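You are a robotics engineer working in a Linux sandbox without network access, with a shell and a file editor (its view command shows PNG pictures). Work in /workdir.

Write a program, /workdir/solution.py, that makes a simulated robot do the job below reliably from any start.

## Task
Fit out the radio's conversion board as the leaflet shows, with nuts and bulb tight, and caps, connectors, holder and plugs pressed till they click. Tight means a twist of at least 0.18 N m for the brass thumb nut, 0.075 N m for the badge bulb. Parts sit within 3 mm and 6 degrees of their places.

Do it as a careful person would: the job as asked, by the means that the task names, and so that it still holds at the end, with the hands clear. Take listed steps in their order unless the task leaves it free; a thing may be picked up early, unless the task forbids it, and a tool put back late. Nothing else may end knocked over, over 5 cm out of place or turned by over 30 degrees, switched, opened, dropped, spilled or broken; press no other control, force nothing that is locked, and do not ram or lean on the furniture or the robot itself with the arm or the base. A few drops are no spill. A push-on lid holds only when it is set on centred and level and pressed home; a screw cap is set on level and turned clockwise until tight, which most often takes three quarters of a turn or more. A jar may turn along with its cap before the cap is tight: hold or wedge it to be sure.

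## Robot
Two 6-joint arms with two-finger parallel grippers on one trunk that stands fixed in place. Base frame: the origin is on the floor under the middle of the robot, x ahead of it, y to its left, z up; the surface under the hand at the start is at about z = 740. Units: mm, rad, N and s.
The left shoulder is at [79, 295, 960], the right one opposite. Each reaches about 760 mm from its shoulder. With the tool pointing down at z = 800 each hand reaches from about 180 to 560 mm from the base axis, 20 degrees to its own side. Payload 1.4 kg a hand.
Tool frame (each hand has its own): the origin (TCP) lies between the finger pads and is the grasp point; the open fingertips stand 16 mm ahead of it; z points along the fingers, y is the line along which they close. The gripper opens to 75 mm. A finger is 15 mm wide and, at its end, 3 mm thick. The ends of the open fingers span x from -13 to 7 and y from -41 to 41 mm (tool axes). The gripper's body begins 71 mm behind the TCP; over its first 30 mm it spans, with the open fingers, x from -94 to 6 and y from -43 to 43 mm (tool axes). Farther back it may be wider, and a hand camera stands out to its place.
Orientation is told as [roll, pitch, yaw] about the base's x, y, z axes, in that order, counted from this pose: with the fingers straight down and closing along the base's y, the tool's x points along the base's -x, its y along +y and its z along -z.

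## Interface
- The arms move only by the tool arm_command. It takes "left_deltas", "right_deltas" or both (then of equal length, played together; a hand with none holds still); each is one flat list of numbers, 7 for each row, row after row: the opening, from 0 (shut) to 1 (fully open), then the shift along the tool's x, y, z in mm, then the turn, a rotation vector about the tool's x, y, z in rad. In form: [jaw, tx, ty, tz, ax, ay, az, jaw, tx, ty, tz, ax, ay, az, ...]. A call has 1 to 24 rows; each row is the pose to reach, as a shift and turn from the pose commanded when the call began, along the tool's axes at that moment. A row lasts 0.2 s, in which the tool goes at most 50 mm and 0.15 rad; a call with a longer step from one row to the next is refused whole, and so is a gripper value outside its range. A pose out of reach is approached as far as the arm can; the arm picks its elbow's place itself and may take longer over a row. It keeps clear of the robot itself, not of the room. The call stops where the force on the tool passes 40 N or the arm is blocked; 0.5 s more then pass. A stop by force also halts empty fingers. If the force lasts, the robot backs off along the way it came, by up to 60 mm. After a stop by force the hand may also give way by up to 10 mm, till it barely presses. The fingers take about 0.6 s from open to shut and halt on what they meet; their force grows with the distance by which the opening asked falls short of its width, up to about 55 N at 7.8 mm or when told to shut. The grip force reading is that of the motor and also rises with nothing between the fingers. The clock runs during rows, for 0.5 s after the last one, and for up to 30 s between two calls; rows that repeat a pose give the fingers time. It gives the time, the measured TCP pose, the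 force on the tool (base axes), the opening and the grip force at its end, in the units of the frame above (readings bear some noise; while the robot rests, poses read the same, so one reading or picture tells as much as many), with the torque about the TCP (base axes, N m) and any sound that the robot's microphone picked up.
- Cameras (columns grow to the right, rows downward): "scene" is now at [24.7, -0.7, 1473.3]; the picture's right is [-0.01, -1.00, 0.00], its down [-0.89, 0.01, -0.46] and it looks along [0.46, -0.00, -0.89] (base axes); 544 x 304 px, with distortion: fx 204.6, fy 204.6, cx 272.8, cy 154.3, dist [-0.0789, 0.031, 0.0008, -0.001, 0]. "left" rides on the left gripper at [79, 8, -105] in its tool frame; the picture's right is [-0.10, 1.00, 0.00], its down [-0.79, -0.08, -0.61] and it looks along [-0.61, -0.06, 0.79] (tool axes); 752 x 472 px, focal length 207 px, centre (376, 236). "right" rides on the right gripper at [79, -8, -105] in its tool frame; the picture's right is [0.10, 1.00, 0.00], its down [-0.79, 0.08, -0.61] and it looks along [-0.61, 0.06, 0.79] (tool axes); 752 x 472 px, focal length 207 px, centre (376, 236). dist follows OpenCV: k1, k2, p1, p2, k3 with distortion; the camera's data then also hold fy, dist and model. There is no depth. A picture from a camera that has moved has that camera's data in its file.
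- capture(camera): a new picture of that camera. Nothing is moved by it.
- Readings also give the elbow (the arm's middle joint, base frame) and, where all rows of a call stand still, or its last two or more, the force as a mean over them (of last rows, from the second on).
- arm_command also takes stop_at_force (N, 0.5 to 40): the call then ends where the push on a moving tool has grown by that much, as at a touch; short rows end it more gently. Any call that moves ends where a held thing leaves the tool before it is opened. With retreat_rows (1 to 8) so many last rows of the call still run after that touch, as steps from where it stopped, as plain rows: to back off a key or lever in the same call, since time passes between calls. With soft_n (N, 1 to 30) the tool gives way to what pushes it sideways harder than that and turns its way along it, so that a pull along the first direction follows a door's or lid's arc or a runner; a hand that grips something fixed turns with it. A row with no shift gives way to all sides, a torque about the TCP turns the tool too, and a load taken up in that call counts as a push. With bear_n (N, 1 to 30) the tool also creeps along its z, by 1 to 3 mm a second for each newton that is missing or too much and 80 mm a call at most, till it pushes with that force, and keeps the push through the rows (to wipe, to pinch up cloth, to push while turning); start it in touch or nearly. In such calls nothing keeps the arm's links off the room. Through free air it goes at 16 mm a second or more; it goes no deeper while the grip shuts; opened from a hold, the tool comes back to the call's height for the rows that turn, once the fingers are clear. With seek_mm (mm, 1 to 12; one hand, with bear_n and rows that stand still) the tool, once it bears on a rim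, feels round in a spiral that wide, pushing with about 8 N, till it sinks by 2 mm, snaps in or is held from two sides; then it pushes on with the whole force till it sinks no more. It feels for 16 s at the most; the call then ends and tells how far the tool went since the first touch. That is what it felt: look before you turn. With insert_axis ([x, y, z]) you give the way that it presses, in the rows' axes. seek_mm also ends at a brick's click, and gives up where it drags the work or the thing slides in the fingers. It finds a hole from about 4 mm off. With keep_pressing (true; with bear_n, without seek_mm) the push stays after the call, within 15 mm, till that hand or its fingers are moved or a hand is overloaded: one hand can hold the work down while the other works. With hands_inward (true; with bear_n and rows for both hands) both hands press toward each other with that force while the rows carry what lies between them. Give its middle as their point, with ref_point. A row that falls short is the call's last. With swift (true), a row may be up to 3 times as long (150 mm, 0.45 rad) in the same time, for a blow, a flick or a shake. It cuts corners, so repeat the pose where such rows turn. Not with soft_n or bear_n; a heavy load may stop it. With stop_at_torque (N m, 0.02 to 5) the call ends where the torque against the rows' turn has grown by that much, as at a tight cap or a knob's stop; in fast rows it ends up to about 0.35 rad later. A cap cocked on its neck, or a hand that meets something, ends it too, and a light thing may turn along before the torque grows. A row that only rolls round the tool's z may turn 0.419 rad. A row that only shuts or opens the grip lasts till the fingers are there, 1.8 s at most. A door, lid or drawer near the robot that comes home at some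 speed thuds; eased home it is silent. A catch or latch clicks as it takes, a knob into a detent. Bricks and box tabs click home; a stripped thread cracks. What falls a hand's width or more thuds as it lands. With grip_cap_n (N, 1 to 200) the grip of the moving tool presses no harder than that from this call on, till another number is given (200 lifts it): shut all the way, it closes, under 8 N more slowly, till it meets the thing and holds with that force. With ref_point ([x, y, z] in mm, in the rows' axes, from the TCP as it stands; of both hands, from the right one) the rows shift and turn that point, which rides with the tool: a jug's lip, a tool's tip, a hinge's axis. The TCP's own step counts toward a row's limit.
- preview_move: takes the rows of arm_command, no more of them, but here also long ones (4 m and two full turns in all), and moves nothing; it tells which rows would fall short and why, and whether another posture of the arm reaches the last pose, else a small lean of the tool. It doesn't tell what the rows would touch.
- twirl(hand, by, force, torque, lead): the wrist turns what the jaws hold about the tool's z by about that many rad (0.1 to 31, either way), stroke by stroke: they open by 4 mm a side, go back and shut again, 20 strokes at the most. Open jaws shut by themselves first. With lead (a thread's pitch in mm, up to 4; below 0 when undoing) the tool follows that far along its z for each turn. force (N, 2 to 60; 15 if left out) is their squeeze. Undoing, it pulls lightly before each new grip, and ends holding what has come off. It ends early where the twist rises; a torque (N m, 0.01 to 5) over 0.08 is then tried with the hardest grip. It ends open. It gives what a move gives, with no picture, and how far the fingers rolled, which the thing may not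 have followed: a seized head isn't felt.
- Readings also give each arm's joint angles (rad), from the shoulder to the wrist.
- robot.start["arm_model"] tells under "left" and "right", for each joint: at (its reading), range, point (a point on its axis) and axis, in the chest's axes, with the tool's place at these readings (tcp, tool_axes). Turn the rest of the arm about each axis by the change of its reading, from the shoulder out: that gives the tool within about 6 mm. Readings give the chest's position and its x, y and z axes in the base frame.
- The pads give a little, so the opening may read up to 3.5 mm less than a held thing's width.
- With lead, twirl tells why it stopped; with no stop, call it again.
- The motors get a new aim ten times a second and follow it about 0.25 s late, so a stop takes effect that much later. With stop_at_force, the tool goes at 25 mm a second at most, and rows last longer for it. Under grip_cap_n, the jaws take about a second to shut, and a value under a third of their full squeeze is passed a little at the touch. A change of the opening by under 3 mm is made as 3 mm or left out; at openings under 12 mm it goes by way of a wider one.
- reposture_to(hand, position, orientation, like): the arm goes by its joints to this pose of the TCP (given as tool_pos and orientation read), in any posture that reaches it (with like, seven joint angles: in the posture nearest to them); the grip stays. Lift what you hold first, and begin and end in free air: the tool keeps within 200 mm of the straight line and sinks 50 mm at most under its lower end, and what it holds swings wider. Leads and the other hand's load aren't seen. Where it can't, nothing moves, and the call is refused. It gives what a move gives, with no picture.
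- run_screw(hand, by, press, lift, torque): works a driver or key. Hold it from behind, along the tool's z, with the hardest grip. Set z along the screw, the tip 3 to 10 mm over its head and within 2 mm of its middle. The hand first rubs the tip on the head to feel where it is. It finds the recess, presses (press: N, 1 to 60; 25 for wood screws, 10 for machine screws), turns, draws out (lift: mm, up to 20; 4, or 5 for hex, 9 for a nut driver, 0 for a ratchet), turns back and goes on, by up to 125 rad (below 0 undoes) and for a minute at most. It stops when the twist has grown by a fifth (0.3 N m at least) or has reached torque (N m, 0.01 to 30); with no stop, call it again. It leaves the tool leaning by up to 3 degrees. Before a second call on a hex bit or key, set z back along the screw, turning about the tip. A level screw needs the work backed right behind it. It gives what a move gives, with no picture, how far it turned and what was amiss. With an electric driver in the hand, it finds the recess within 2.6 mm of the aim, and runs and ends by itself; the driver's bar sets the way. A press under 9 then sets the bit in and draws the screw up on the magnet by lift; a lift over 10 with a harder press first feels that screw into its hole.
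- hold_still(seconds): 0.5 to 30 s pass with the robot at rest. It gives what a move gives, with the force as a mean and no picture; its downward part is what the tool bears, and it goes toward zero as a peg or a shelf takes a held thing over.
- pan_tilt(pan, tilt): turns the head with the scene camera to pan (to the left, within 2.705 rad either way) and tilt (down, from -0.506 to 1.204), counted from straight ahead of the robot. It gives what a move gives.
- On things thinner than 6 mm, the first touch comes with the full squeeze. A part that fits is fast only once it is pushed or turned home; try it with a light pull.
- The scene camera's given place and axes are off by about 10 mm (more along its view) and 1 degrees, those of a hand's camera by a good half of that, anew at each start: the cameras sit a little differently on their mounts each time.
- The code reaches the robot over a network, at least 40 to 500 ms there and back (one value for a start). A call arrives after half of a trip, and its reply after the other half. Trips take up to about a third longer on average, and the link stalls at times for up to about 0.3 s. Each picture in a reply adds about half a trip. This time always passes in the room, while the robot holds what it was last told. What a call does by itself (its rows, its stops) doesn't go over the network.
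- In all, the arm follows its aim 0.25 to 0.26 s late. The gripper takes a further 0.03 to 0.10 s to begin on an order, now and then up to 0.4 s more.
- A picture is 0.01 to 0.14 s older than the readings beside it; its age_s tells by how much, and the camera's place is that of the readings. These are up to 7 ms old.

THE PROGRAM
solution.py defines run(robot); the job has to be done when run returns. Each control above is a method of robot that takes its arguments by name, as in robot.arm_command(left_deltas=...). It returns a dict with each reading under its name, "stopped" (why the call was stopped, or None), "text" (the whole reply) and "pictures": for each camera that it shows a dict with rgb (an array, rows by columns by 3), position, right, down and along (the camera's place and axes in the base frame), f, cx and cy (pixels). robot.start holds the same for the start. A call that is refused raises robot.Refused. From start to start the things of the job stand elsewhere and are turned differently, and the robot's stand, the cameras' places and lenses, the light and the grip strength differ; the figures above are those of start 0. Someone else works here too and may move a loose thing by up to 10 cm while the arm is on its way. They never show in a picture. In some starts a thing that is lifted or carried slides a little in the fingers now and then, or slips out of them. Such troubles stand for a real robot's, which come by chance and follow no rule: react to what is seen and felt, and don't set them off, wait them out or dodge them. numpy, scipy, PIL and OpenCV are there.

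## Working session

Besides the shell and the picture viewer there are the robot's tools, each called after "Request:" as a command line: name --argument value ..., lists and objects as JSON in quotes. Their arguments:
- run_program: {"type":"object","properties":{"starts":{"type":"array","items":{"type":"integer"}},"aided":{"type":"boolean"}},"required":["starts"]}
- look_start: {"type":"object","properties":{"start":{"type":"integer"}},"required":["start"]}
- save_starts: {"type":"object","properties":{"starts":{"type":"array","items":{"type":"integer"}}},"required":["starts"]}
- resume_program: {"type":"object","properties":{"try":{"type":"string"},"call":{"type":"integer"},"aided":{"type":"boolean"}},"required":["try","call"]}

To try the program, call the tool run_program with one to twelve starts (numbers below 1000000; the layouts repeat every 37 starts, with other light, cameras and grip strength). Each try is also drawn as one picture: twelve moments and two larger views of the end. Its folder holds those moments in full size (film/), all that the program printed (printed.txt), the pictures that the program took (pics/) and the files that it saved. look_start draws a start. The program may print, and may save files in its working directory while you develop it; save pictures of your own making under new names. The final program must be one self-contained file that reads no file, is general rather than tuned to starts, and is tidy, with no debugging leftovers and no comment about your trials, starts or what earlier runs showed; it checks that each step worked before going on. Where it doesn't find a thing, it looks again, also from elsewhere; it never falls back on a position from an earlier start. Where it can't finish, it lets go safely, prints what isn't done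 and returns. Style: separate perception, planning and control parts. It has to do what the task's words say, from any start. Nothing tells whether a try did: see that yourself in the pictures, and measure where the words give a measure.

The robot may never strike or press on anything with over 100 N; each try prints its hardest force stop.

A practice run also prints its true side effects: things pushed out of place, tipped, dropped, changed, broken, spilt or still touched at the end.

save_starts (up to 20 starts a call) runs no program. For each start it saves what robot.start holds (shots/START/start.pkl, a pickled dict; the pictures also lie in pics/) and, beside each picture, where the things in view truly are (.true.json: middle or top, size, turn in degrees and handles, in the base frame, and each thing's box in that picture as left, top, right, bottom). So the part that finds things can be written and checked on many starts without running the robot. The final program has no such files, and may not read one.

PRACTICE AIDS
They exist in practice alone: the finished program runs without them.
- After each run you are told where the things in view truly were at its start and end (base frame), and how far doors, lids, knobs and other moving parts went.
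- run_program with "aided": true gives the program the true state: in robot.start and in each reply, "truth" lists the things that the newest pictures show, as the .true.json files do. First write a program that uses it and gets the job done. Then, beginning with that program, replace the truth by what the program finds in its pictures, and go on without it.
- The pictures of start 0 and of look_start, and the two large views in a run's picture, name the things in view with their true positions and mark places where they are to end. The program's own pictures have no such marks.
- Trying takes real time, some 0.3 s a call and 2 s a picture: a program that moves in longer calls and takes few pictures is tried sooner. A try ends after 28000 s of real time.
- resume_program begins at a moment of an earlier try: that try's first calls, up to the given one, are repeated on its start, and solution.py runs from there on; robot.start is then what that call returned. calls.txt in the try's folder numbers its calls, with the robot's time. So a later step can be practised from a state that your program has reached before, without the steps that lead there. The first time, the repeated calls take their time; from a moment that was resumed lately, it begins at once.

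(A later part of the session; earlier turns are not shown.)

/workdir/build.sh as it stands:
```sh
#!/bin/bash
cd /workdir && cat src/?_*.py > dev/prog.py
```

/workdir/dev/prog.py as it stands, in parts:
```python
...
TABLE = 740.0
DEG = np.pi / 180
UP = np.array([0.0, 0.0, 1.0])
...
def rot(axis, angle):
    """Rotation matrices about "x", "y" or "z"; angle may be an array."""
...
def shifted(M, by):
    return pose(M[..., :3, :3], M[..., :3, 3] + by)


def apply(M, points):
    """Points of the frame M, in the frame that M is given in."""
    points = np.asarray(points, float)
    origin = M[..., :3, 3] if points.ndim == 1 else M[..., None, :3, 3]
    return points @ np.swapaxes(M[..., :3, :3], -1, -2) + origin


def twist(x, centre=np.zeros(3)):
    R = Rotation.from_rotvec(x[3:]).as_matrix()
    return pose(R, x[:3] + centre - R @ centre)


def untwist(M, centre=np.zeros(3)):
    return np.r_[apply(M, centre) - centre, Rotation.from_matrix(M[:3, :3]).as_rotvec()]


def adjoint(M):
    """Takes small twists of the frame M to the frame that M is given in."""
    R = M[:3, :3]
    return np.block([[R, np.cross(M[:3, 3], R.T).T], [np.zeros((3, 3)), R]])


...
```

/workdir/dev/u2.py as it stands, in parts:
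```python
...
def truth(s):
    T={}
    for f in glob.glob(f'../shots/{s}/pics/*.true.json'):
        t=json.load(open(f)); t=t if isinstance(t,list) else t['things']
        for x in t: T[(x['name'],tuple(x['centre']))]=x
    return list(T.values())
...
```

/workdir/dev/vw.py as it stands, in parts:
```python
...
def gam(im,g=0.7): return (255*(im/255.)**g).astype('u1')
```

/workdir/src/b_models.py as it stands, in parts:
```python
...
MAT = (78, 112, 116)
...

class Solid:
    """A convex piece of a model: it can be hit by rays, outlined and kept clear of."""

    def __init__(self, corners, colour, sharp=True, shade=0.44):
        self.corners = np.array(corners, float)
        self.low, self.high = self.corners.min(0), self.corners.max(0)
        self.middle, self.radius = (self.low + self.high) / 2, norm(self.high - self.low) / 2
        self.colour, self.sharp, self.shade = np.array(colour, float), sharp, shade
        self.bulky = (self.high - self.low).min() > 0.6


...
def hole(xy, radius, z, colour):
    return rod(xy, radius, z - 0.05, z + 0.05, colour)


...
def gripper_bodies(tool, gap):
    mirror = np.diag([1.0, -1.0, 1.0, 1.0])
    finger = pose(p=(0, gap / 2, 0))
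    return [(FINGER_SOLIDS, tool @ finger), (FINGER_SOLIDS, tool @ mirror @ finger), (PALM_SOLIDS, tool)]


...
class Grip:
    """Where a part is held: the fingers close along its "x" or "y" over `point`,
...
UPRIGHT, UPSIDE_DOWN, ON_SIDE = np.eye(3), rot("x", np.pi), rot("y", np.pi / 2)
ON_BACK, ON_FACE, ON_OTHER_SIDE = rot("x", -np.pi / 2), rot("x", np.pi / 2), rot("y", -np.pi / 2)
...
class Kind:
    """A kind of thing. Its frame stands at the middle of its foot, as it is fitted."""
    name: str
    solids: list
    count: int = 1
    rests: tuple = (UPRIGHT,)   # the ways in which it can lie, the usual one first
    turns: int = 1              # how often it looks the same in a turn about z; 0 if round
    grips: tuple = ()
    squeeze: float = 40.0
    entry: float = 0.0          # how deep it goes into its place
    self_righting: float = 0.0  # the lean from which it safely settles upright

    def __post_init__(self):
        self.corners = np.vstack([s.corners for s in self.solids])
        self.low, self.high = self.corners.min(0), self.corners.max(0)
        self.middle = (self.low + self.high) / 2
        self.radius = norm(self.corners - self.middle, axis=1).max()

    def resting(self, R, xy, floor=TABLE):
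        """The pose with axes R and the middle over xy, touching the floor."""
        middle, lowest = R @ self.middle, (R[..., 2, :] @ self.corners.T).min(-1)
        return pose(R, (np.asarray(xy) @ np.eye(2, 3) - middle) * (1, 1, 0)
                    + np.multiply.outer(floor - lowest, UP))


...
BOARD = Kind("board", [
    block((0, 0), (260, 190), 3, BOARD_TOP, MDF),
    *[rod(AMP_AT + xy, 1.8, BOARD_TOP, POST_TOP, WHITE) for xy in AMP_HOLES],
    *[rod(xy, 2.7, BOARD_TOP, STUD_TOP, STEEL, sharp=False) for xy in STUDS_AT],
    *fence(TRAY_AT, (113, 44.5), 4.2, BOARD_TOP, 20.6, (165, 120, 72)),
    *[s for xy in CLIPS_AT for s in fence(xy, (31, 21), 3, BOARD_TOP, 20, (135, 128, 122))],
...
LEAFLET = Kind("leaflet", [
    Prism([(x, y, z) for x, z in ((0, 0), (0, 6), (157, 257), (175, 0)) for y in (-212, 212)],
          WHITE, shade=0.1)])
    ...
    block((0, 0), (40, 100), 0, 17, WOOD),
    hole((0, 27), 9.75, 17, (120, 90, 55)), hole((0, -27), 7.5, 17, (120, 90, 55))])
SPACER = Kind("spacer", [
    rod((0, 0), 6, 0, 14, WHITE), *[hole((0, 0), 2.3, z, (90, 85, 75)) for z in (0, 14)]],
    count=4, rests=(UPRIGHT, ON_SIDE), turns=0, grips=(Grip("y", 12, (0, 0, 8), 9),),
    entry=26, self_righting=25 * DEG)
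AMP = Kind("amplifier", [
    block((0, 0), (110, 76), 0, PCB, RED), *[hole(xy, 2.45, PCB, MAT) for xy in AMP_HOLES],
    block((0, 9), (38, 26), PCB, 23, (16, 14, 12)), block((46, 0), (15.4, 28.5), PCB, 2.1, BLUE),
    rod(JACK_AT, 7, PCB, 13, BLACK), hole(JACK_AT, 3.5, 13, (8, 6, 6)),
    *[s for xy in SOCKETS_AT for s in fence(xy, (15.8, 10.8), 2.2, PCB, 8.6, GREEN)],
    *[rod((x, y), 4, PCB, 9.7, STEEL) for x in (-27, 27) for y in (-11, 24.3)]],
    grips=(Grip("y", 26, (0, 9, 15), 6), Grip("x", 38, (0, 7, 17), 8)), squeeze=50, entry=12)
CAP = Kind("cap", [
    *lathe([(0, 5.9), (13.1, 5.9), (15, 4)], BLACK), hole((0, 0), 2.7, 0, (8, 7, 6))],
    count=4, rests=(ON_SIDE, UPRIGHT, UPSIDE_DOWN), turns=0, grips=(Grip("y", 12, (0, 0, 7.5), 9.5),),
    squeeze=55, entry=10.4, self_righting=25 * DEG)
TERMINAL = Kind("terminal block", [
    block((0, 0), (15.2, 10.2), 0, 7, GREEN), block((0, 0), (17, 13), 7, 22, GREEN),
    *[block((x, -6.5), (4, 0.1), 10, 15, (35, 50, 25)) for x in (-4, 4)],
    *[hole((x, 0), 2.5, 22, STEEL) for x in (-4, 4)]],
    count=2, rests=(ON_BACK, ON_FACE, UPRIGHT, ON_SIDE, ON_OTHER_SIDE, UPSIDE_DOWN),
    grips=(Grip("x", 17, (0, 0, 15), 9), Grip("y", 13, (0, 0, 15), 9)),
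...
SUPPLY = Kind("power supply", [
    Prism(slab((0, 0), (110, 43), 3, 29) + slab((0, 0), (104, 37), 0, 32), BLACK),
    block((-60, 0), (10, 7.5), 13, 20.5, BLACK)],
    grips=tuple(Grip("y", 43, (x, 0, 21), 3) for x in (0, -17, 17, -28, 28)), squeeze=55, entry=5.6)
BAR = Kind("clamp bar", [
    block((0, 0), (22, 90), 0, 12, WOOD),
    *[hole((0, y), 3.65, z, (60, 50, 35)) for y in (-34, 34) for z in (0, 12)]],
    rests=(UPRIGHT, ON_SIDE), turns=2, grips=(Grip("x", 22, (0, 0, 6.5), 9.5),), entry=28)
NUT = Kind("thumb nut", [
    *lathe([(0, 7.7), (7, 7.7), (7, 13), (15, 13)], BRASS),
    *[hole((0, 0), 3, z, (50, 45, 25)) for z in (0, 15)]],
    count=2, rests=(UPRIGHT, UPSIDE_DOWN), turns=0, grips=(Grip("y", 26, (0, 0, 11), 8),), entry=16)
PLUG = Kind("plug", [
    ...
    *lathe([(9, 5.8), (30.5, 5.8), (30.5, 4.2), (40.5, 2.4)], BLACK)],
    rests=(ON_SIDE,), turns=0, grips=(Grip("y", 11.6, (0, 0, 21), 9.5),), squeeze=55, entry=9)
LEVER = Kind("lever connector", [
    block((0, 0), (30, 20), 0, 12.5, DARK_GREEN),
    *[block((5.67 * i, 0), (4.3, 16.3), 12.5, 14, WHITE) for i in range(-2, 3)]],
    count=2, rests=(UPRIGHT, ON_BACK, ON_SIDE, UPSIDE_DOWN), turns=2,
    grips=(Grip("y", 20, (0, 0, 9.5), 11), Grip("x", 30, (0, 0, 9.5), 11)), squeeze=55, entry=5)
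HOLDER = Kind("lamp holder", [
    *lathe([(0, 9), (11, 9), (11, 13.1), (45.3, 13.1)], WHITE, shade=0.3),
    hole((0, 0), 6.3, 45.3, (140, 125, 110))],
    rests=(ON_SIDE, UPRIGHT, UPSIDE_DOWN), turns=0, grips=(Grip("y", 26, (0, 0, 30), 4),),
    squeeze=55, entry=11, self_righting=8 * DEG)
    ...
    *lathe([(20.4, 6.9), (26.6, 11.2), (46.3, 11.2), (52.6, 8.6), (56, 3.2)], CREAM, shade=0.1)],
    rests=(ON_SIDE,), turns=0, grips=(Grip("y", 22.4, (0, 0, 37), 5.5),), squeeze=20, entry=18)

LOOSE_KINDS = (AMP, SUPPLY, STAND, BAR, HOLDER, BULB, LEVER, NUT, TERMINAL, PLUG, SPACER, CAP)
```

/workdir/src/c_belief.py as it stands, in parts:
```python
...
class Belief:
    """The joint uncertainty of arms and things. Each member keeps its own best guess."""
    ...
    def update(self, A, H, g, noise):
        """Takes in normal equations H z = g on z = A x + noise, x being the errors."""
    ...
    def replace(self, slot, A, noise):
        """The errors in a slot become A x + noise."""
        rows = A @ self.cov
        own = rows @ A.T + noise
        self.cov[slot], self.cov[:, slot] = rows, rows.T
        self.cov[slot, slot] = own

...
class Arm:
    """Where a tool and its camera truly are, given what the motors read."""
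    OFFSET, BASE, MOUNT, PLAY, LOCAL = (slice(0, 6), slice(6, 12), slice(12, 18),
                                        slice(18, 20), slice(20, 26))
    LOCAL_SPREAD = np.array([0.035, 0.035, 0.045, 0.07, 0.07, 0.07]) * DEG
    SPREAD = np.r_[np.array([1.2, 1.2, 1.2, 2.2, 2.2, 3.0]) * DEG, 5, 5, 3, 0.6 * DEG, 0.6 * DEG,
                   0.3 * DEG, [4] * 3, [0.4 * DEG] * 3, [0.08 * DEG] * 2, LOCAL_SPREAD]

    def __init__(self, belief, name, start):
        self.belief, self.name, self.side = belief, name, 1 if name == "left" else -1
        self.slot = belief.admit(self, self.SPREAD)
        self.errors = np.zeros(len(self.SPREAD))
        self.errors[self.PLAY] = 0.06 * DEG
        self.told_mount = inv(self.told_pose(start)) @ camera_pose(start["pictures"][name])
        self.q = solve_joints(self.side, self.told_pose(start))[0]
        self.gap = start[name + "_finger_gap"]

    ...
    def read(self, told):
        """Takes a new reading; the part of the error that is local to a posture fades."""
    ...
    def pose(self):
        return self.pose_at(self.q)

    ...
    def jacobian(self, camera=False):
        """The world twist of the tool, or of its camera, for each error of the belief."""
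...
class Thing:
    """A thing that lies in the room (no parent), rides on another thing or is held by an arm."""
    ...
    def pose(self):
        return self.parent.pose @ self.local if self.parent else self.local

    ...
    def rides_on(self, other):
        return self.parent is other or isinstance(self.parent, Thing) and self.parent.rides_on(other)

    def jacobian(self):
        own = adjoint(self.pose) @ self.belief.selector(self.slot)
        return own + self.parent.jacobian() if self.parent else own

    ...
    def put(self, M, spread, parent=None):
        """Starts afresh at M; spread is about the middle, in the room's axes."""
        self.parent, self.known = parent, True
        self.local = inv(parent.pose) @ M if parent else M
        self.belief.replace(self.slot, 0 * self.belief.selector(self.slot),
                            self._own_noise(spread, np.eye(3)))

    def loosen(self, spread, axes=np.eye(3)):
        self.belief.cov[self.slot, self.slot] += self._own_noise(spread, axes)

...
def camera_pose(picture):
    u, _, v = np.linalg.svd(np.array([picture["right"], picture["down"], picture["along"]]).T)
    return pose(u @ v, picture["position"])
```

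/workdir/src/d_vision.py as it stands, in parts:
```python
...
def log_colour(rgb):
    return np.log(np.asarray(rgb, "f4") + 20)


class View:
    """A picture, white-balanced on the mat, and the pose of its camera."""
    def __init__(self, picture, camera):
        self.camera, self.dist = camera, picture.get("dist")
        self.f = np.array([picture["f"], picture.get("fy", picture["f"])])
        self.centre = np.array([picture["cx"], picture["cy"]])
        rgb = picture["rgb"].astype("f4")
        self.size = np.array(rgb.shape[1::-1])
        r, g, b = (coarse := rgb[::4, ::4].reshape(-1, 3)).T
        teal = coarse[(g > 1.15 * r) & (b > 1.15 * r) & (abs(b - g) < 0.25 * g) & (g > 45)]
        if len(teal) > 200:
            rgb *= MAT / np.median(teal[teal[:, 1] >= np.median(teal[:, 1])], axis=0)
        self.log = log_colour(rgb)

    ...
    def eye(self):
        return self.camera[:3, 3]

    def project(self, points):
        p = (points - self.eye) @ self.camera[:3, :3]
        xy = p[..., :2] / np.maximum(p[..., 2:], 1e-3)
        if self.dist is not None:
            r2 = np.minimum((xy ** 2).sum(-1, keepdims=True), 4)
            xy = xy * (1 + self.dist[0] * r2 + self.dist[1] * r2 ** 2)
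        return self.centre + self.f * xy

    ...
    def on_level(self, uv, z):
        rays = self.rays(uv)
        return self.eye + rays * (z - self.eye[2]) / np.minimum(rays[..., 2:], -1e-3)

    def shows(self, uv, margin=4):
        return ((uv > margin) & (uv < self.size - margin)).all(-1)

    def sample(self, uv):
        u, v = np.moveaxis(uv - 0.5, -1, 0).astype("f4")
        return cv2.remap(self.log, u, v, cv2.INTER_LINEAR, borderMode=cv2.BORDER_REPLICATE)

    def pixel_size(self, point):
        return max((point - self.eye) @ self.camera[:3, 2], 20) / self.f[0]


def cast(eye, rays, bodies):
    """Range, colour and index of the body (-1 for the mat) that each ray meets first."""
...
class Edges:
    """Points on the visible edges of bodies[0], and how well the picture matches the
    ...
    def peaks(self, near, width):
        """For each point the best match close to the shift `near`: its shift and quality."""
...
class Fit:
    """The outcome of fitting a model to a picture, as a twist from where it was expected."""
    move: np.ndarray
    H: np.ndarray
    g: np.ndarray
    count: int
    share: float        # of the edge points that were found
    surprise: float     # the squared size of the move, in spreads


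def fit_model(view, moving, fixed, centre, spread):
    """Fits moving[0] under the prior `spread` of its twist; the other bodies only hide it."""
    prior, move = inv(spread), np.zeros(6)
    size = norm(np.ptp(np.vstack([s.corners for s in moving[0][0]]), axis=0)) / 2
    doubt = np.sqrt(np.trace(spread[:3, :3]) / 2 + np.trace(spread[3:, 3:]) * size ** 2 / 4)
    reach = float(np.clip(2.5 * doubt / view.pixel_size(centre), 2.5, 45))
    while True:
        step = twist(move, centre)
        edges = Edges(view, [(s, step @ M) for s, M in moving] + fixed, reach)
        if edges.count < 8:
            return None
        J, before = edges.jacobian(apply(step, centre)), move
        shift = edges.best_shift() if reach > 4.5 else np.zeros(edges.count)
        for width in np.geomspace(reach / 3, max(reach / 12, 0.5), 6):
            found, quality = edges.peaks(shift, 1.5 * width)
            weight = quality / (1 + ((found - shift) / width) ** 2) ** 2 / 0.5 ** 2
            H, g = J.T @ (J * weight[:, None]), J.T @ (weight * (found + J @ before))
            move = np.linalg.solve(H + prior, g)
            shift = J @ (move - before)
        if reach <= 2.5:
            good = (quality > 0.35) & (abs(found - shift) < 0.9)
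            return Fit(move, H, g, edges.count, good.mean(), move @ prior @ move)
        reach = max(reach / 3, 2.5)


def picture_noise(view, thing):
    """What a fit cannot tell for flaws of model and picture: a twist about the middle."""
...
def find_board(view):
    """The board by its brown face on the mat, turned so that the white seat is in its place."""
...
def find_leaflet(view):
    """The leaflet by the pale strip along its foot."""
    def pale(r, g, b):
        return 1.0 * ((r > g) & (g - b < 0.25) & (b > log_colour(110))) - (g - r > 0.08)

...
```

```bash
cd /workdir/src && export OMP_NUM_THREADS=1 OPENBLAS_NUM_THREADS=1 && python3 - <<'E'
import re
def sub(f,a,b):
    s=open(f).read(); assert a in s,(f,a); open(f,'w').write(s.replace(a,b))
s=open('b_models.py').read(); i=s.index('MAT = '); j=s.index('class Solid')
s=s[:i]+'''MAT, SHADED_MAT = (80, 103, 103), (58, 68, 56)
WHITE, CREAM, BLACK, GREY = (205, 190, 168), (195, 172, 122), (37, 33, 29), (48, 44, 40)
GREEN, DARK_GREEN, RED, BLUE = (88, 152, 90), (33, 55, 33), (125, 30, 17), (40, 35, 70)
WOOD, MDF, BRASS, STEEL = (170, 126, 76), (129, 97, 52), (140, 94, 18), (130, 116, 98)


'''+s[j:]
s=s.replace('    solids: list\n','    solids: list\n    palette: tuple = ()         # the colours by which it is spotted\n')
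for a,b in (('hole((0, -27), 7.5, 17, (120, 90, 55))])','hole((0, -27), 7.5, 17, (120, 90, 55))], (WOOD,))'),
 ('    count=4, rests=(UPRIGHT, ON_SIDE)','    (WHITE,), count=4, rests=(UPRIGHT, ON_SIDE)'),
 ('    grips=(Grip("y", 26, (0, 9, 15), 6)','    (RED, BLACK, GREEN, BLUE), grips=(Grip("y", 26, (0, 9, 15), 6)'),
 ('    count=4, rests=(ON_SIDE','    (BLACK,), count=4, rests=(ON_SIDE'),
 ('    count=2, rests=(ON_BACK','    (GREEN,), count=2, rests=(ON_BACK'),
 ('    grips=tuple(Grip("y", 43','    (BLACK,), grips=tuple(Grip("y", 43'),
 ('    rests=(UPRIGHT, ON_SIDE), turns=2','    (WOOD,), rests=(UPRIGHT, ON_SIDE), turns=2'),
 ('    count=2, rests=(UPRIGHT, UPSIDE_DOWN)','    (BRASS,), count=2, rests=(UPRIGHT, UPSIDE_DOWN)'),
 ('    rests=(ON_SIDE,), turns=0, grips=(Grip("y", 11.6','    (BLACK,), rests=(ON_SIDE,), turns=0, grips=(Grip("y", 11.6'),
 ('    count=2, rests=(UPRIGHT, ON_BACK','    (DARK_GREEN, WHITE), count=2, rests=(UPRIGHT, ON_BACK'),
 ('    rests=(ON_SIDE, UPRIGHT, UPSIDE_DOWN), turns=0, grips=(Grip("y", 26','    (WHITE,), rests=(ON_SIDE, UPRIGHT, UPSIDE_DOWN), turns=0, grips=(Grip("y", 26'),
 ('    rests=(ON_SIDE,), turns=0, grips=(Grip("y", 22.4','    (CREAM,), rests=(ON_SIDE,), turns=0, grips=(Grip("y", 22.4')):
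    assert a in s,a; s=s.replace(a,b)
open('b_models.py','w').write(s)
sub('d_vision.py','np.median(teal[teal[:, 1] >= np.median(teal[:, 1])], axis=0)','np.median(teal, axis=0)')
sub('d_vision.py','''def fit_model(view, moving, fixed, centre, spread):
    """Fits moving[0] under the prior `spread` of its twist; the other bodies only hide it."""
    prior, move = inv(spread), np.zeros(6)
    size = norm(np.ptp(np.vstack([s.corners for s in moving[0][0]]), axis=0)) / 2
    doubt = np.sqrt(np.trace(spread[:3, :3]) / 2 + np.trace(spread[3:, 3:]) * size ** 2 / 4)
    reach = float(np.clip(2.5 * doubt / view.pixel_size(centre), 2.5, 45))
''','''def search_reach(view, centre, size, spread):
    """How many pixels the edges of a body of that size may lie from where they are expected."""
    doubt = np.sqrt(np.trace(spread[:3, :3]) / 2 + np.trace(spread[3:, 3:]) * size ** 2 / 4)
    return max(2.5 * doubt / view.pixel_size(centre), 2.5)


def fit_model(view, moving, fixed, centre, spread, reach, move=np.zeros(6)):
    """Fits moving[0] under the prior `spread` of its twist; the other bodies only hide it."""
    prior = inv(spread)
''')
sub('d_vision.py','''            return Fit(move, H, g, edges.count, good.mean(), move @ prior @ move)''','''            support = np.mean(quality * np.exp(-((found - shift) / 0.8) ** 2))
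            return Fit(move, H, g, edges.count, good.mean(), support, move @ prior @ move)''')
sub('d_vision.py','''    surprise: float ''','''    support: float      # how well they were found, on average
    surprise: float ''')
sub('d_vision.py','(r > g) & (g - b < 0.25) & (b > log_colour(110))','(r > g - 0.03) & (g - b < 0.25) & (b > log_colour(100))')
sub('c_belief.py','''        self.errors[self.PLAY] = 0.06 * DEG
''','''        self.errors[[1, 9, 10, 18, 19]] = np.array([0.7, 0.22 * self.side, -0.6, 0.06, 0.06]) * DEG  # sag
''')
sub('c_belief.py','[1.2, 1.2, 1.2, 2.2, 2.2, 3.0]) * DEG, 5, 5, 3, 0.6 * DEG, 0.6 * DEG,','[1.1, 0.8, 0.8, 2.5, 2.0, 3.0]) * DEG, 5, 5, 3, 0.3 * DEG, 0.4 * DEG,')
E
cat >> d_vision.py <<'E'
def mismatch(log, colour):
    """How unlike a colour each pixel is, from 0 to 1; shading counts for little."""
    expected = log_colour(colour)
    d = log - expected
    vivid = np.ptp(expected, axis=-1)
    hue = ((d[..., 0] - d[..., 1]) ** 2 + (d[..., 2] - d[..., 1]) ** 2) / (0.13 + 0.3 * vivid) ** 2
    light = np.maximum(abs(d.mean(-1) + 0.12) - 0.4, 0) ** 2 / 0.25 ** 2
    return np.minimum(hue + light, 1)


def unlike_mat(log):
    return np.minimum(mismatch(log, MAT), mismatch(log, SHADED_MAT))


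def silhouette(view, bodies, grow):
    """The pixels that the bodies cover, and `grow` more all round."""
    mask = np.zeros(view.size[::-1], "u1")
    for solids, M in bodies:
        for solid in solids:
            corners = apply(M, solid.corners)
            ahead = (corners - view.eye) @ view.camera[:3, 2]
            corners += np.outer(np.maximum(8 - ahead, 0), view.camera[:3, 2])
            if solid.bulky and ahead.max() > 8:
                outline = cv2.convexHull((8 * view.project(corners) - 4).astype("i4"))
                cv2.fillConvexPoly(mask, outline, 1, shift=3)
    return cv2.dilate(mask, np.ones((2 * grow + 1,) * 2, "u1")) > 0


def blobs(mask):
    """The pixel centres of each patch of a mask."""
    labels, _ = ndimage.label(mask, np.ones((3, 3)))
    for n, (rows, columns) in enumerate(ndimage.find_objects(labels), 1):
        v, u = np.nonzero(labels[rows, columns] == n)
        if len(u) >= 12:
            yield np.c_[u + columns.start, v + rows.start] + 0.5


def guess_poses(view, kind, blob, hidden, floor):
    """Resting poses whose silhouettes overlap the blob, as (overlap, pose), the best first."""
    centre = blob.mean(0)
    spot = view.on_level(centre, floor + min(kind.high - kind.low) / 2)
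    spread = view.project(spot + kind.radius * np.vstack([np.eye(3), -np.eye(3)])) - centre
    half = 1.15 * norm(spread, axis=0) / np.sqrt(2) + 1
    cell = np.maximum(half / 15, 0.7)
    uv = centre + np.mgrid[-15:16, -15:16].reshape(2, -1).T * cell
    rays, area = view.rays(uv), len(blob) / cell.prod()
    field = np.zeros(hidden.shape, "f4")
    field[blob[:, 1].astype(int), blob[:, 0].astype(int)] = 1
    shape = [s for s in kind.solids if s.bulky and s.sharp]
    guesses = []
    for rank, rest in enumerate(kind.rests):
        turns = kind.turns if abs(rest[2, 2]) > 0.5 else 1
        for n, yaw in enumerate(np.arange(0, 360 / turns, 15) if turns else [0]):
            R = rot("z", yaw * DEG) @ rest
            M = kind.resting(R, spot[:2], floor)
            covered = uv[cast(view.eye, rays, [(shape, M)])[2] == 0]
            if n == 0 and not 0.25 < area / (len(covered) + 1) < 3:
                break
            z = apply(M, kind.middle)[2]
            slide = view.on_level(centre, z) - view.on_level(covered.mean(0), z)
            u, v = np.clip(covered + centre - covered.mean(0), 0, view.size - 1).astype(int).T
            common = field[v, u].sum()
            overlap = common / (area + len(covered) - 0.7 * hidden[v, u].sum() - common)
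            guesses.append((overlap - 0.06 * (rank > 0), shifted(M, slide)))
    return sorted(guesses, key=lambda guess: -guess[0])


def shading_error(view, thing_body, others, points):
    """What is left between picture and model around the points, once the brightness of the
    body and of its ground are matched."""
    uv = view.project(points)
    low, high = uv.min(0) - 2, uv.max(0) + 2
    cell = max((high - low).max() / 70, 0.5)
    grid = np.dstack(np.meshgrid(*[np.arange(a, b, cell) for a, b in zip(low, high)]))
    _, colour, which = cast(view.eye, view.rays(grid).reshape(-1, 3), [thing_body] + others)
    blur = (0.7 / cell, 0.7 / cell, 0)
    inside = ndimage.gaussian_filter((which == 0).reshape(grid.shape[:2] + (1,)).astype("f4"), blur)
    left = view.sample(grid) - log_colour(ndimage.gaussian_filter(colour.reshape(grid.shape[:2] + (3,)), blur))
    ramp = (grid - grid.mean((0, 1))) / (high - low)
    terms = np.dstack([inside, 1 - inside, ramp * (1 - inside)]).reshape(-1, 4)
    left = left.reshape(-1, 3)
    left = left - terms @ np.linalg.lstsq(terms, left, rcond=None)[0]
    return np.minimum((left ** 2).sum(1), 0.4).mean()


E
cat > e_scene.py <<'E'
class Scene:
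    """Everything that is known about the bench, kept up to date from the hand cameras."""
    CELL = 5.0
    CELLS = np.stack(np.meshgrid(np.arange(130, 850, CELL), np.arange(-720, 720, CELL), indexing="ij"), -1)
    AT_REST = np.array([3, 3, 0.2, 0.6 * DEG, 0.6 * DEG, 10 * DEG])

    def __init__(self, start):
        self.belief = Belief()
        self.arms = {name: Arm(self.belief, name, start) for name in ("left", "right")}
        self.board, self.leaflet = Thing(self.belief, BOARD), Thing(self.belief, LEAFLET)
        self.parts = [Thing(self.belief, kind) for kind in LOOSE_KINDS for _ in range(kind.count)]
        self.mat = np.zeros(self.CELLS.shape[:2], bool)

    @property
    def things(self):
        return [t for t in (self.board, self.leaflet, *self.parts) if t.known]

    def loose(self, kind):
        return [t for t in self.parts if t.kind is kind and t.loose]

    def missing(self):
        return [t for t in self.parts if not t.known]

    def overview(self, picture):
        """Places board and leaflet roughly from the head camera; tells whether both were seen."""
        view = View(picture, camera_pose(picture))
        for thing, (score, M), needed, tilt in ((self.board, find_board(view), 0.5, 1e-4),
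                                                (self.leaflet, find_leaflet(view), 0.35, 1e-4)):
            if score > needed and not thing.known:
                thing.put(M, [15, 15, 0.05, tilt, tilt, 2.5 * DEG])
        return self.board.known and self.leaflet.known

    def view_from(self, arm, picture):
        arm.read(camera_pose(picture) @ inv(arm.told_mount))
        view = View(picture, arm.pose @ arm.mount)
        view.arm = arm
        return view

    def bodies_around(self, view, but=()):
        """The grippers and all things in the picture, bar some."""
        bodies = [b for arm in self.arms.values() for b in gripper_bodies(arm.pose, arm.gap)]
        return bodies + [t.body for t in self.things if t not in but and self.in_view(view, t)]

    @staticmethod
    def in_view(view, thing):
        middle = thing.middle
        return view.shows(view.project(middle), -thing.kind.radius / view.pixel_size(middle))

    def measure(self, view, thing, start=None):
        """Fits a thing to the picture; gives the fit and a function that adopts it."""
        middle, noise = thing.middle, picture_noise(view, thing)
        A = adjoint(pose(p=-middle)) @ (thing.jacobian() - view.arm.jacobian(camera=True))
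        spread = self.belief.spread(A) + noise
        family = [thing] + [t for t in self.things if t.rides_on(thing)]
        reach = min(search_reach(view, middle, thing.kind.radius, spread), 16)
        move = np.zeros(6) if start is None else untwist(start @ inv(thing.pose), middle)
        fit = fit_model(view, [t.body for t in family], self.bodies_around(view, family),
                        middle, spread, reach, move)

        def adopt():
            self.belief.update(A, fit.H, fit.g, noise)
            view.camera = view.arm.pose @ view.arm.mount

        return fit, adopt

    def track(self, view, thing, start=None, share=0.5):
        """True if the thing is about where it was believed, False if not, None if unseen."""
        if not self.in_view(view, thing):
            return None
        fit, adopt = self.measure(view, thing, start)
        if fit is None or fit.count < min(0.8 * thing.kind.radius + 6, 60):
            return None
        if fit.share < share or fit.surprise > 50:
            return False
        adopt()
        return True

    def track_board(self, view):
        """Follows the board, and searches the whole picture where it is not found."""
        found = self.track(view, self.board, share=0.55)
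        if found is not False:
            return found
        for slack in (0, 4, 40):
            score, M = find_board(view)
            if (M[:3, 0] @ self.board.pose[:3, 0]) < 0:
                M = M @ pose(rot("z", np.pi))
            before = self.belief.cov.copy()
            self.board.loosen([slack, slack, 0, 0, 0, min(slack, 15) * DEG])
            if self.track(view, self.board, M, 0.6) or self.track(view, self.board, share=0.6):
                return True
            self.belief.cov = before
        return False

    def survey(self, view, radius=420):
        """Follows, forgets and finds the loose things within `radius` of the camera."""
        self.track_board(view)
        self.track(view, self.leaflet, share=0.4)
        near = [t for t in self.parts if t.loose and norm(t.middle - view.eye) < radius]
        for thing in sorted(near, key=lambda t: -t.kind.radius):
            if not self.track(view, thing) and self._vanished(view, thing):
                thing.known = False
        strange = unlike_mat(view.log)
        for kind in LOOSE_KINDS:
            if any(t.kind is kind for t in self.missing()):
                self._search(view, kind, strange, radius)
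        self._chart_mat(view, strange)

    def _vanished(self, view, thing):
        """Whether its place is in plain sight and too little of its colours shows there."""
        own = silhouette(view, [thing.body], 0)
        sight = norm(thing.middle - view.eye)
        nearer = [b for b in self.bodies_around(view, [thing]) if b[0] is not BOARD.solids
                  and b[0] is not LEAFLET.solids and norm(b[1][:3, 3] - view.eye) < sight + 20]
        seen = own & ~silhouette(view, nearer, 3)
        if seen.sum() < max(0.7 * own.sum(), 25) or not view.shows(view.project(thing.middle), 12):
            return False
        likeness = np.min([mismatch(view.log[seen], c) for c in thing.kind.palette], axis=0) < 0.8
        return likeness.mean() < 0.4 or view.pixel_size(thing.middle) < 1.1

    def _search(self, view, kind, strange, radius):
        hidden = silhouette(view, self.bodies_around(view), 2)
        unlike = np.min([mismatch(view.log, c) for c in kind.palette], axis=0)
        mask = (unlike < 0.9) & (unlike < strange) & ~hidden
        mask = cv2.morphologyEx(mask.astype("u1"), cv2.MORPH_CLOSE, np.ones((3, 3), "u1"))
        for blob in blobs(cv2.morphologyEx(mask, cv2.MORPH_OPEN, np.ones((2, 2), "u1"), anchor=(0, 0))):
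            spot = view.on_level(blob.mean(0), TABLE + 8)
            thing = next((t for t in self.missing() if t.kind is kind), None)
            if thing and norm(spot - view.eye) < radius and self._on_bench(spot) and view.shows(blob, 2).all():
                self.recognise(view, thing, blob, hidden, TABLE)

    def _on_bench(self, spot):
        x, y = spot[:2] - self.board.pose[:2, 3]
        return -270 < x < 250 and -545 < y < 480

    def recognise(self, view, thing, blob, hidden, floor):
        """Tries the ways in which the thing could make this blob, and adopts the best."""
        kind, tried, results = thing.kind, [], []
        guesses = guess_poses(view, kind, blob, hidden, floor)
        for overlap, M in guesses:
            if overlap < max(0.5, guesses[0][0] - 0.15) or len(tried) == 8:
                break
            if all(angle_between(kind, M, other) > 35 * DEG for other in tried):
                tried.append(M)
                thing.put(M, self.AT_REST)
                fit, _ = self.measure(view, thing)
                if fit and fit.count >= 14 and fit.share > 0.55:
                    results.append((fit, twist(fit.move, thing.middle) @ M))
        thing.known = False
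        if results:
            points = np.vstack([apply(M, kind.corners) for _, M in results])
            others = self.bodies_around(view)
            errors = [shading_error(view, (kind.solids, M), others, points) for _, M in results]
            fit, M = results[np.argmin(errors)]
            self.last = guesses[0][0], [(round(e*100,2), round(f.share,2), round(f.support,2), np.round(N[:3,2],1).tolist()) for e,(f,N) in zip(errors,results)]
            thing.put(settled(kind, M, floor), self.AT_REST)
            thing.known = bool(self.track(view, thing))
            thing.last = self.last
        return thing.known

    def _chart_mat(self, view, strange):
        points = np.dstack([self.CELLS, np.full(self.mat.shape, TABLE)])
        uv = view.project(points)
        seen = view.shows(uv) & (norm(points - view.eye, axis=-1) < 2 * (view.eye[2] - TABLE))
        u, v = uv[seen].astype(int).T
        bare = cv2.dilate(strange, np.ones((3, 3), "u1"))[v, u] < 0.95
        self.mat[seen] = np.where(silhouette(view, self.bodies_around(view), 4)[v, u], self.mat[seen], bare)


def angle_between(kind, M, N):
    """The least turn that makes a thing at M look as it would at N."""
    R = M[:3, :3].T @ N[:3, :3]
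    if not kind.turns:
        return np.arccos(np.clip(R[2, 2], -1, 1))
    same = rot("z", np.arange(kind.turns) * 2 * np.pi / kind.turns)
    return Rotation.from_matrix(R @ same).magnitude().min()


def settled(kind, M, floor=TABLE):
    """The resting pose next to M."""
    up = M[2, :3]
    if not kind.turns and abs(up[2]) < 0.7:
        R = rot("z", np.arctan2(M[1, 2], M[0, 2])) @ ON_SIDE
    else:
        k = abs(up).argmax()
        R = Rotation.align_vectors(UP, M[:3, k] * np.sign(up[k]))[0].as_matrix() @ M[:3, :3]
    return kind.resting(R, apply(M, kind.middle)[:2], floor)


E
cd .. && ./build.sh && cd dev && cat > u4.py <<'E'
from u2 import *
def show(sc,v,things=None):
    im=gam((np.exp(v.log)-20).clip(0,255).astype('u1')[...,::-1],.8).copy(); im=cv2.resize(im,None,fx=2,fy=2,interpolation=cv2.INTER_CUBIC)
    for t in things or sc.things:
        if not sc.in_view(v,t): continue
        e=Edges(v,[t.body]+sc.bodies_around(v,[t]),2)
        if e.count:
            y,q=e.peaks(np.zeros(e.count),1.)
            for p,yy,qq in zip(e.uv,y,q): cv2.circle(im,tuple(np.round((p*2-.5)*16).astype(int)),13,(0,255,0) if qq>.35 and abs(yy)<.9 else (0,0,255),-1,cv2.LINE_AA,4)
    return im[::-1,::-1]
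NAMES={'module':AMP,'spacer':SPACER,'supply':SUPPLY,'bar':BAR,'cap':CAP,'block':TERMINAL,'nut':NUT,'connector':LEVER,'holder':HOLDER}
def go(s,vb=False):
    st,p,out=pickle.load(open(f'../runs/009_start{s}/data.pkl','rb')); sc=Scene(st); print(s,sc.overview(p),end=' '); t0=time.time(); ims=[]
    for d in out:
        v=sc.view_from(sc.arms[d['h']],d['p']); k=[t.known for t in sc.parts]; old=[t.middle for t in sc.parts]
        if d['tag'].startswith('board'): print(sc.track_board(v),end=' '); continue
        sc.survey(v)
        for t,kk,o in zip(sc.parts,k,old):
            if vb and t.known and (not kk or norm(o-t.middle)>5): print('\n  ',d['tag'],'+',t.kind.name,t.middle[:2].round(),round(v.pixel_size(t.middle),1),round(t.last[0],2),*[tuple(map(float,x[:3])) for x in t.last[1]],end='')
            if kk and not t.known: print('\n  ',d['tag'],'lost',t.kind.name,o.round(),end='')
        if vb and d['tag']=='survey1': ims.append(show(sc,v))
    T=truth(s); b=[t for t in T if 'board' in t['name']][0]; off=sc.board.pose[:2,3]-b['centre'][:2]
    print('\n  time',round(time.time()-t0,1),'missing',[t.kind.name for t in sc.missing()])
    for t in T:
        k=NAMES.get(t['name'].split()[-1])
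        if not k: continue
        c=sorted(sc.loose(k),key=lambda x:norm(x.middle[:2]-off-t['centre'][:2]))
        if not c or norm(c[0].middle[:2]-off-t['centre'][:2])>12: print('   NOT FOUND',t['name'],t['centre']); continue
        rest={CAP:ON_SIDE,TERMINAL:ON_BACK}.get(k,UPRIGHT); a=angle_between(k,c[0].pose,pose(rot('z',(t['yaw']+180*(rest is not UPRIGHT))*DEG)@rest))/DEG
        if a>8 and k is not HOLDER: print('   ANGLE',t['name'],t['centre'],round(a),c[0].pose[2,:3].round(1))
    if vb: cv2.imwrite('../v/a.png',grid(ims,1))
    return sc
if __name__=='__main__':
    for s in sys.argv[1:]: go(int(s),len(sys.argv)==2)
E
python3 u4.py 0
```

```text
0 True True True True True 
   survey0 + power supply [555. 334.] 1.6 0.83 (9.03, 0.67, 0.54) (8.98, 0.65, 0.55)
   survey0 + stand [332.  22.] 1.4 0.82 (4.56, 1.0, 0.61) (4.91, 0.82, 0.46)
   survey0 + clamp bar [308. 198.] 1.1 0.78 (2.63, 0.98, 0.6)
   survey0 + bulb [388. 352.] 1.1 0.76 (5.31, 0.87, 0.6) (6.45, 0.78, 0.51)
   survey0 + lever connector [389. 413.] 1.0 0.79 (8.37, 0.98, 0.79) (9.26, 0.98, 0.78) (20.54, 0.56, 0.44)
   survey0 + thumb nut [419. 295.] 1.3 0.77 (3.84, 0.92, 0.54) (6.33, 0.63, 0.4)
   survey0 + thumb nut [318. 119.] 1.2 0.75 (5.52, 0.62, 0.37) (3.67, 0.9, 0.52)
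   survey0 + cap [466. 456.] 1.2 0.67 (18.17, 0.73, 0.5) (20.15, 0.69, 0.54)
   survey2 + lever connector [658. 420.] 1.6 0.8 (2.54, 0.98, 0.76) (12.49, 0.56, 0.46)
   survey2 + cap [473. 455.] 1.0 0.54 (6.11, 0.56, 0.38)True True 
   survey0 + amplifier [ 563. -152.] 1.2 0.77 (14.38, 0.85, 0.52)
   survey0 + lamp holder [ 457. -136.] 1.1 0.84 (2.5, 0.87, 0.63) (10.18, 0.57, 0.44)
   survey0 + spacer [ 453. -193.] 0.9 0.78 (4.09, 0.89, 0.62) (9.49, 0.61, 0.39) (9.49, 0.61, 0.39)
   survey0 + spacer [528. -72.] 1.4 0.91 (3.12, 0.78, 0.55) (6.23, 0.56, 0.36) (6.23, 0.56, 0.36)
   survey0 + spacer [604. -75.] 1.5 0.55 (5.79, 0.72, 0.46)
   survey0 + cap [ 502. -241.] 0.9 0.84 (8.58, 0.84, 0.63) (7.35, 0.89, 0.69) (9.71, 0.62, 0.46)
   survey0 + cap [310. -59.] 1.0 0.78 (7.65, 0.86, 0.69) (8.23, 0.91, 0.63) (11.96, 0.74, 0.55) (14.3, 0.67, 0.45) (9.13, 0.91, 0.57)
   survey1 + terminal block [ 301. -127.] 1.1 0.83 (5.96, 0.8, 0.57) (7.84, 0.61, 0.46)
   close0 + terminal block [620. -22.] 1.9 0.69 (5.06, 0.57, 0.34) (6.66, 0.82, 0.47) (9.77, 0.68, 0.38)
   close1 lost thumb nut [316. 120. 748.]
  time 5.0 missing ['thumb nut', 'plug', 'spacer']
   NOT FOUND white spacer [610.0, 142.0, 747.0]
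   ANGLE black power supply [541.0, 311.0, 756.0] 179 [ 0. -0.  1.]
   NOT FOUND black post cap [442.0, -302.0, 746.0]
   NOT FOUND black post cap [341.0, -92.0, 746.0]
   ANGLE green terminal block [610.0, -39.0, 746.0] 180 [ 0.  1. -0.]
   NOT FOUND brass thumb nut [308.0, 108.0, 747.0]
```

View /workdir/v/a.png

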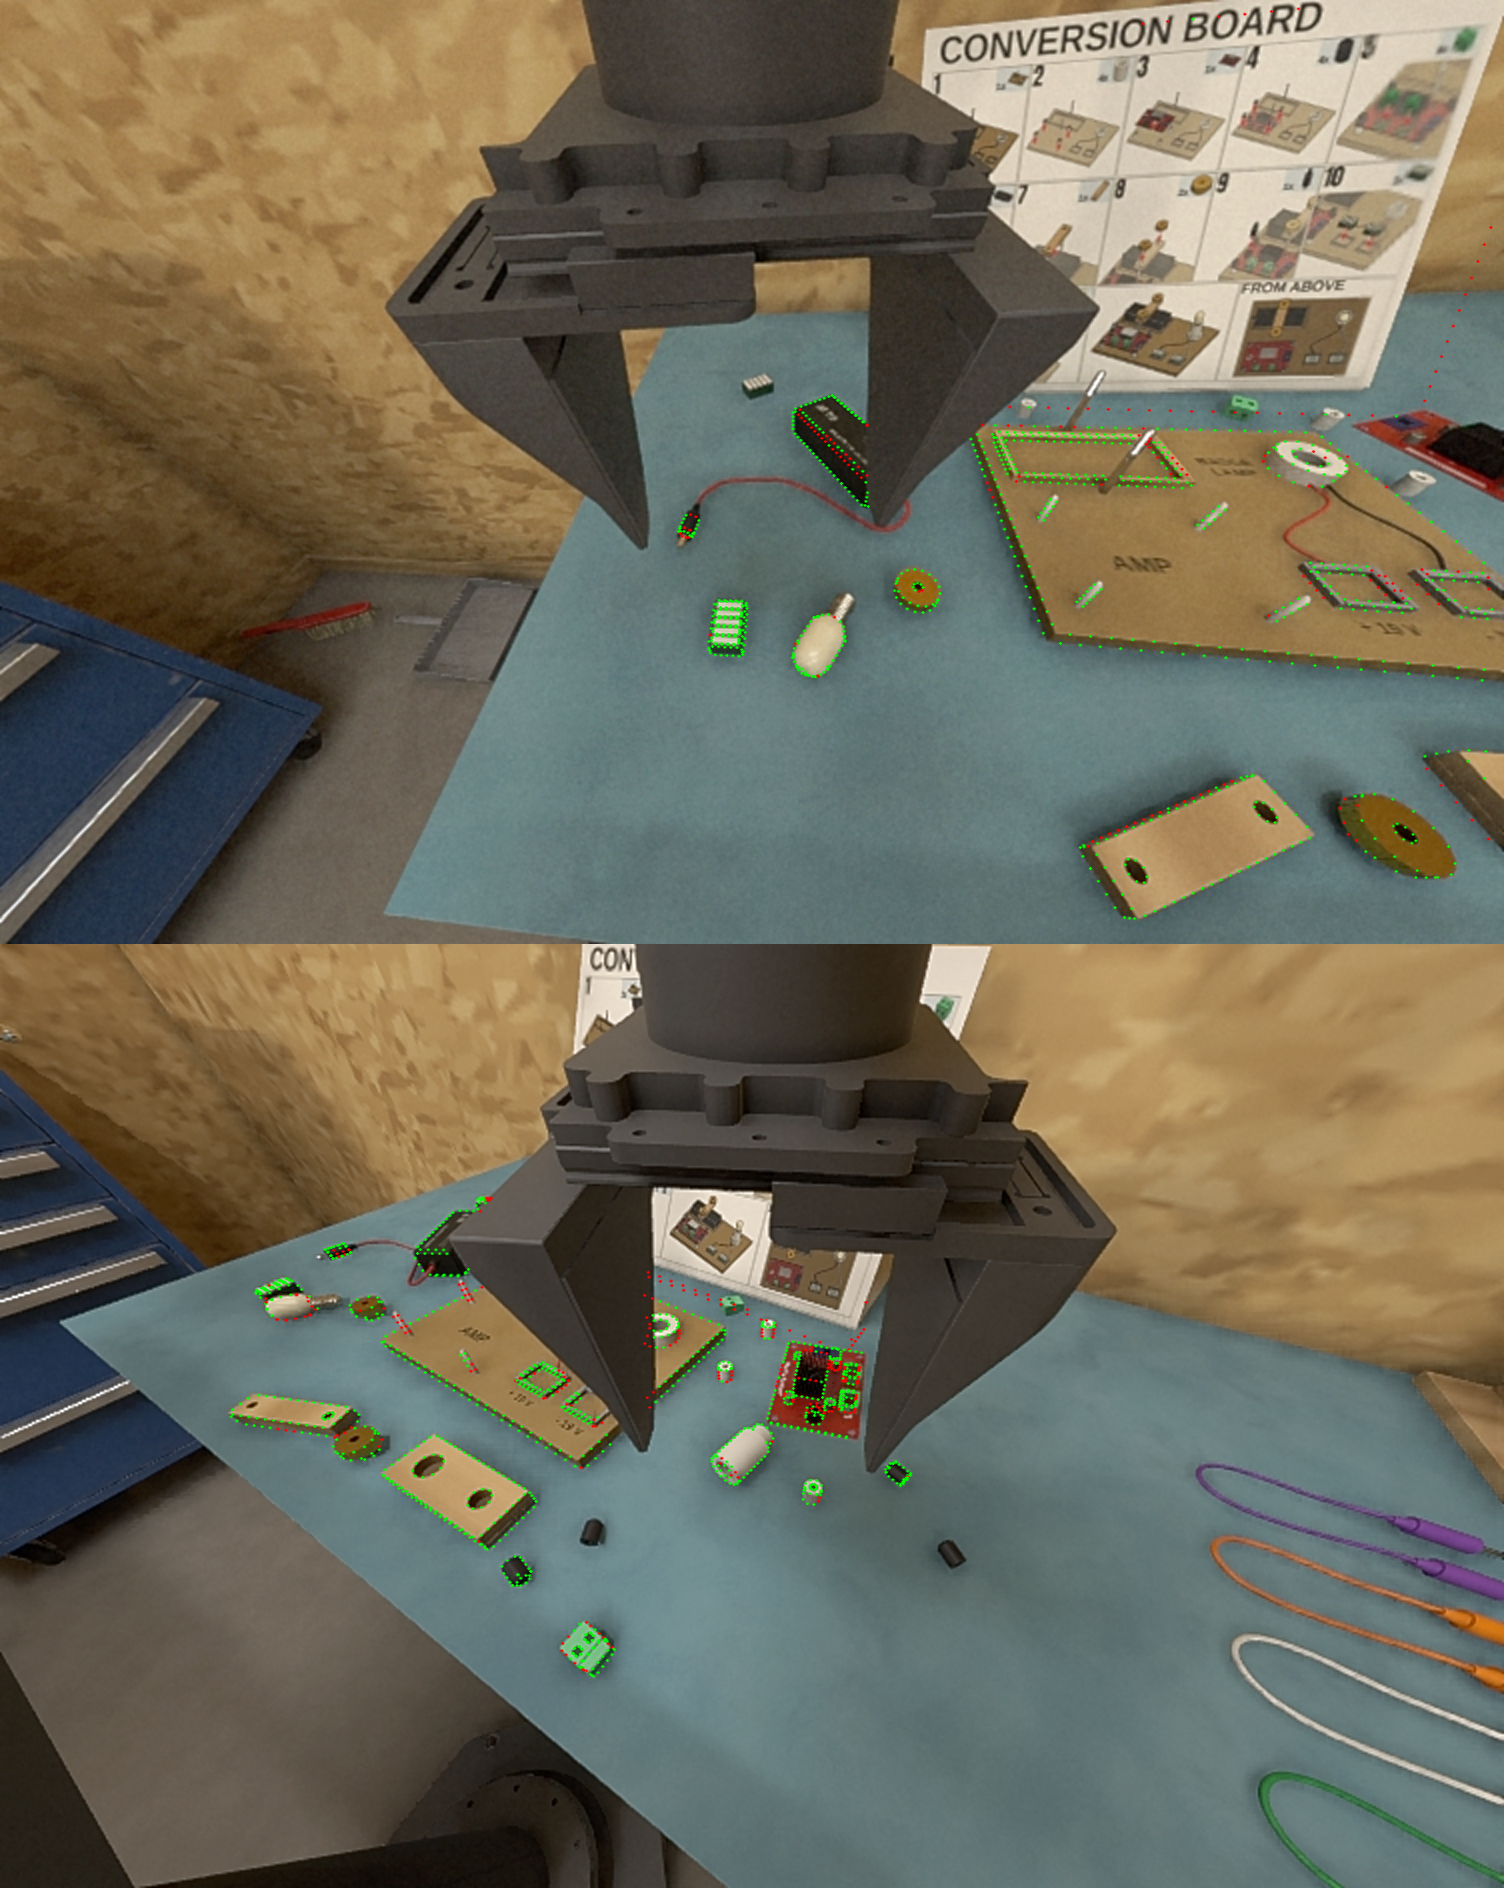

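```bash
cd /workdir/dev && export OMP_NUM_THREADS=1 OPENBLAS_NUM_THREADS=1 && cat > u5.py <<'E'
from u4 import *
from scipy.optimize import least_squares
D=[d for d in pickle.load(open('../runs/005_start0/data.pkl','rb')) if d['tag'].startswith('board')]; par,Cs=pickle.load(open('board0.pkl','rb'))
V=[View(d['p'],shifted(C,[0,0,3.4])) for d,C in zip(D,Cs)]
def plane(v,M,xs,ys,s,step=20):
    X,Y=np.meshgrid(np.arange(*xs,1/s),np.arange(ys[1],ys[0],-1/s)); im=gam((np.exp(v.sample(v.project(apply(M,np.dstack([X,Y,X*0])))))-20).clip(0,255)[...,::-1],.7).copy()
    for x in range(-400,400,step):
        for y in range(-400,400,step): cv2.circle(im,(int((x-xs[0])*s),int((ys[1]-y)*s)),3 if x%100==0 and y%100==0 else 1,(0,0,255),-1)
    return im
M=pose(rot('z',-np.pi/2),[640,50,740]); ims=[]
def vis(i):
    v=V[i]; P=apply(M,[[x,y,z] for x in (-200,-100,0,100,200) for y,z in ((0,0),(60,100),(130,220))]); uv=v.project(P)
    return (v.shows(uv)&~((uv[:,1]>230)&(abs(uv[:,0]-376)<170))).sum()
I=sorted(range(72),key=lambda i:-vis(i))[:3]
for i in I: ims+=[plane(V[i],M,(-260,260),(-60,260),1.4),plane(V[i],M@pose(rot('x',58*DEG)),(-260,260),(-10,310),1.4)]
cv2.imwrite('../v/a.png',grid(ims,2))
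st,p,out=pickle.load(open(f'../runs/009_start0/data.pkl','rb')); sc=Scene(st); sc.overview(p); ims=[]
for d in out:
    v=sc.view_from(sc.arms[d['h']],d['p']); sc.track_board(v)
    if d['tag']=='close1':
        m=silhouette(v,gripper_bodies(v.arm.pose,75),0); im=gam(d['p']['rgb'][...,::-1],.6); im[m&~ndimage.binary_erosion(m)]=(0,0,255); ims.append(cv2.resize(im[170:420,150:600],None,fx=1.6,fy=1.6)[::-1,::-1])
cv2.imwrite('../v/b.png',grid(ims,2))
E
python3 u5.py
```

```text
(no output)
```

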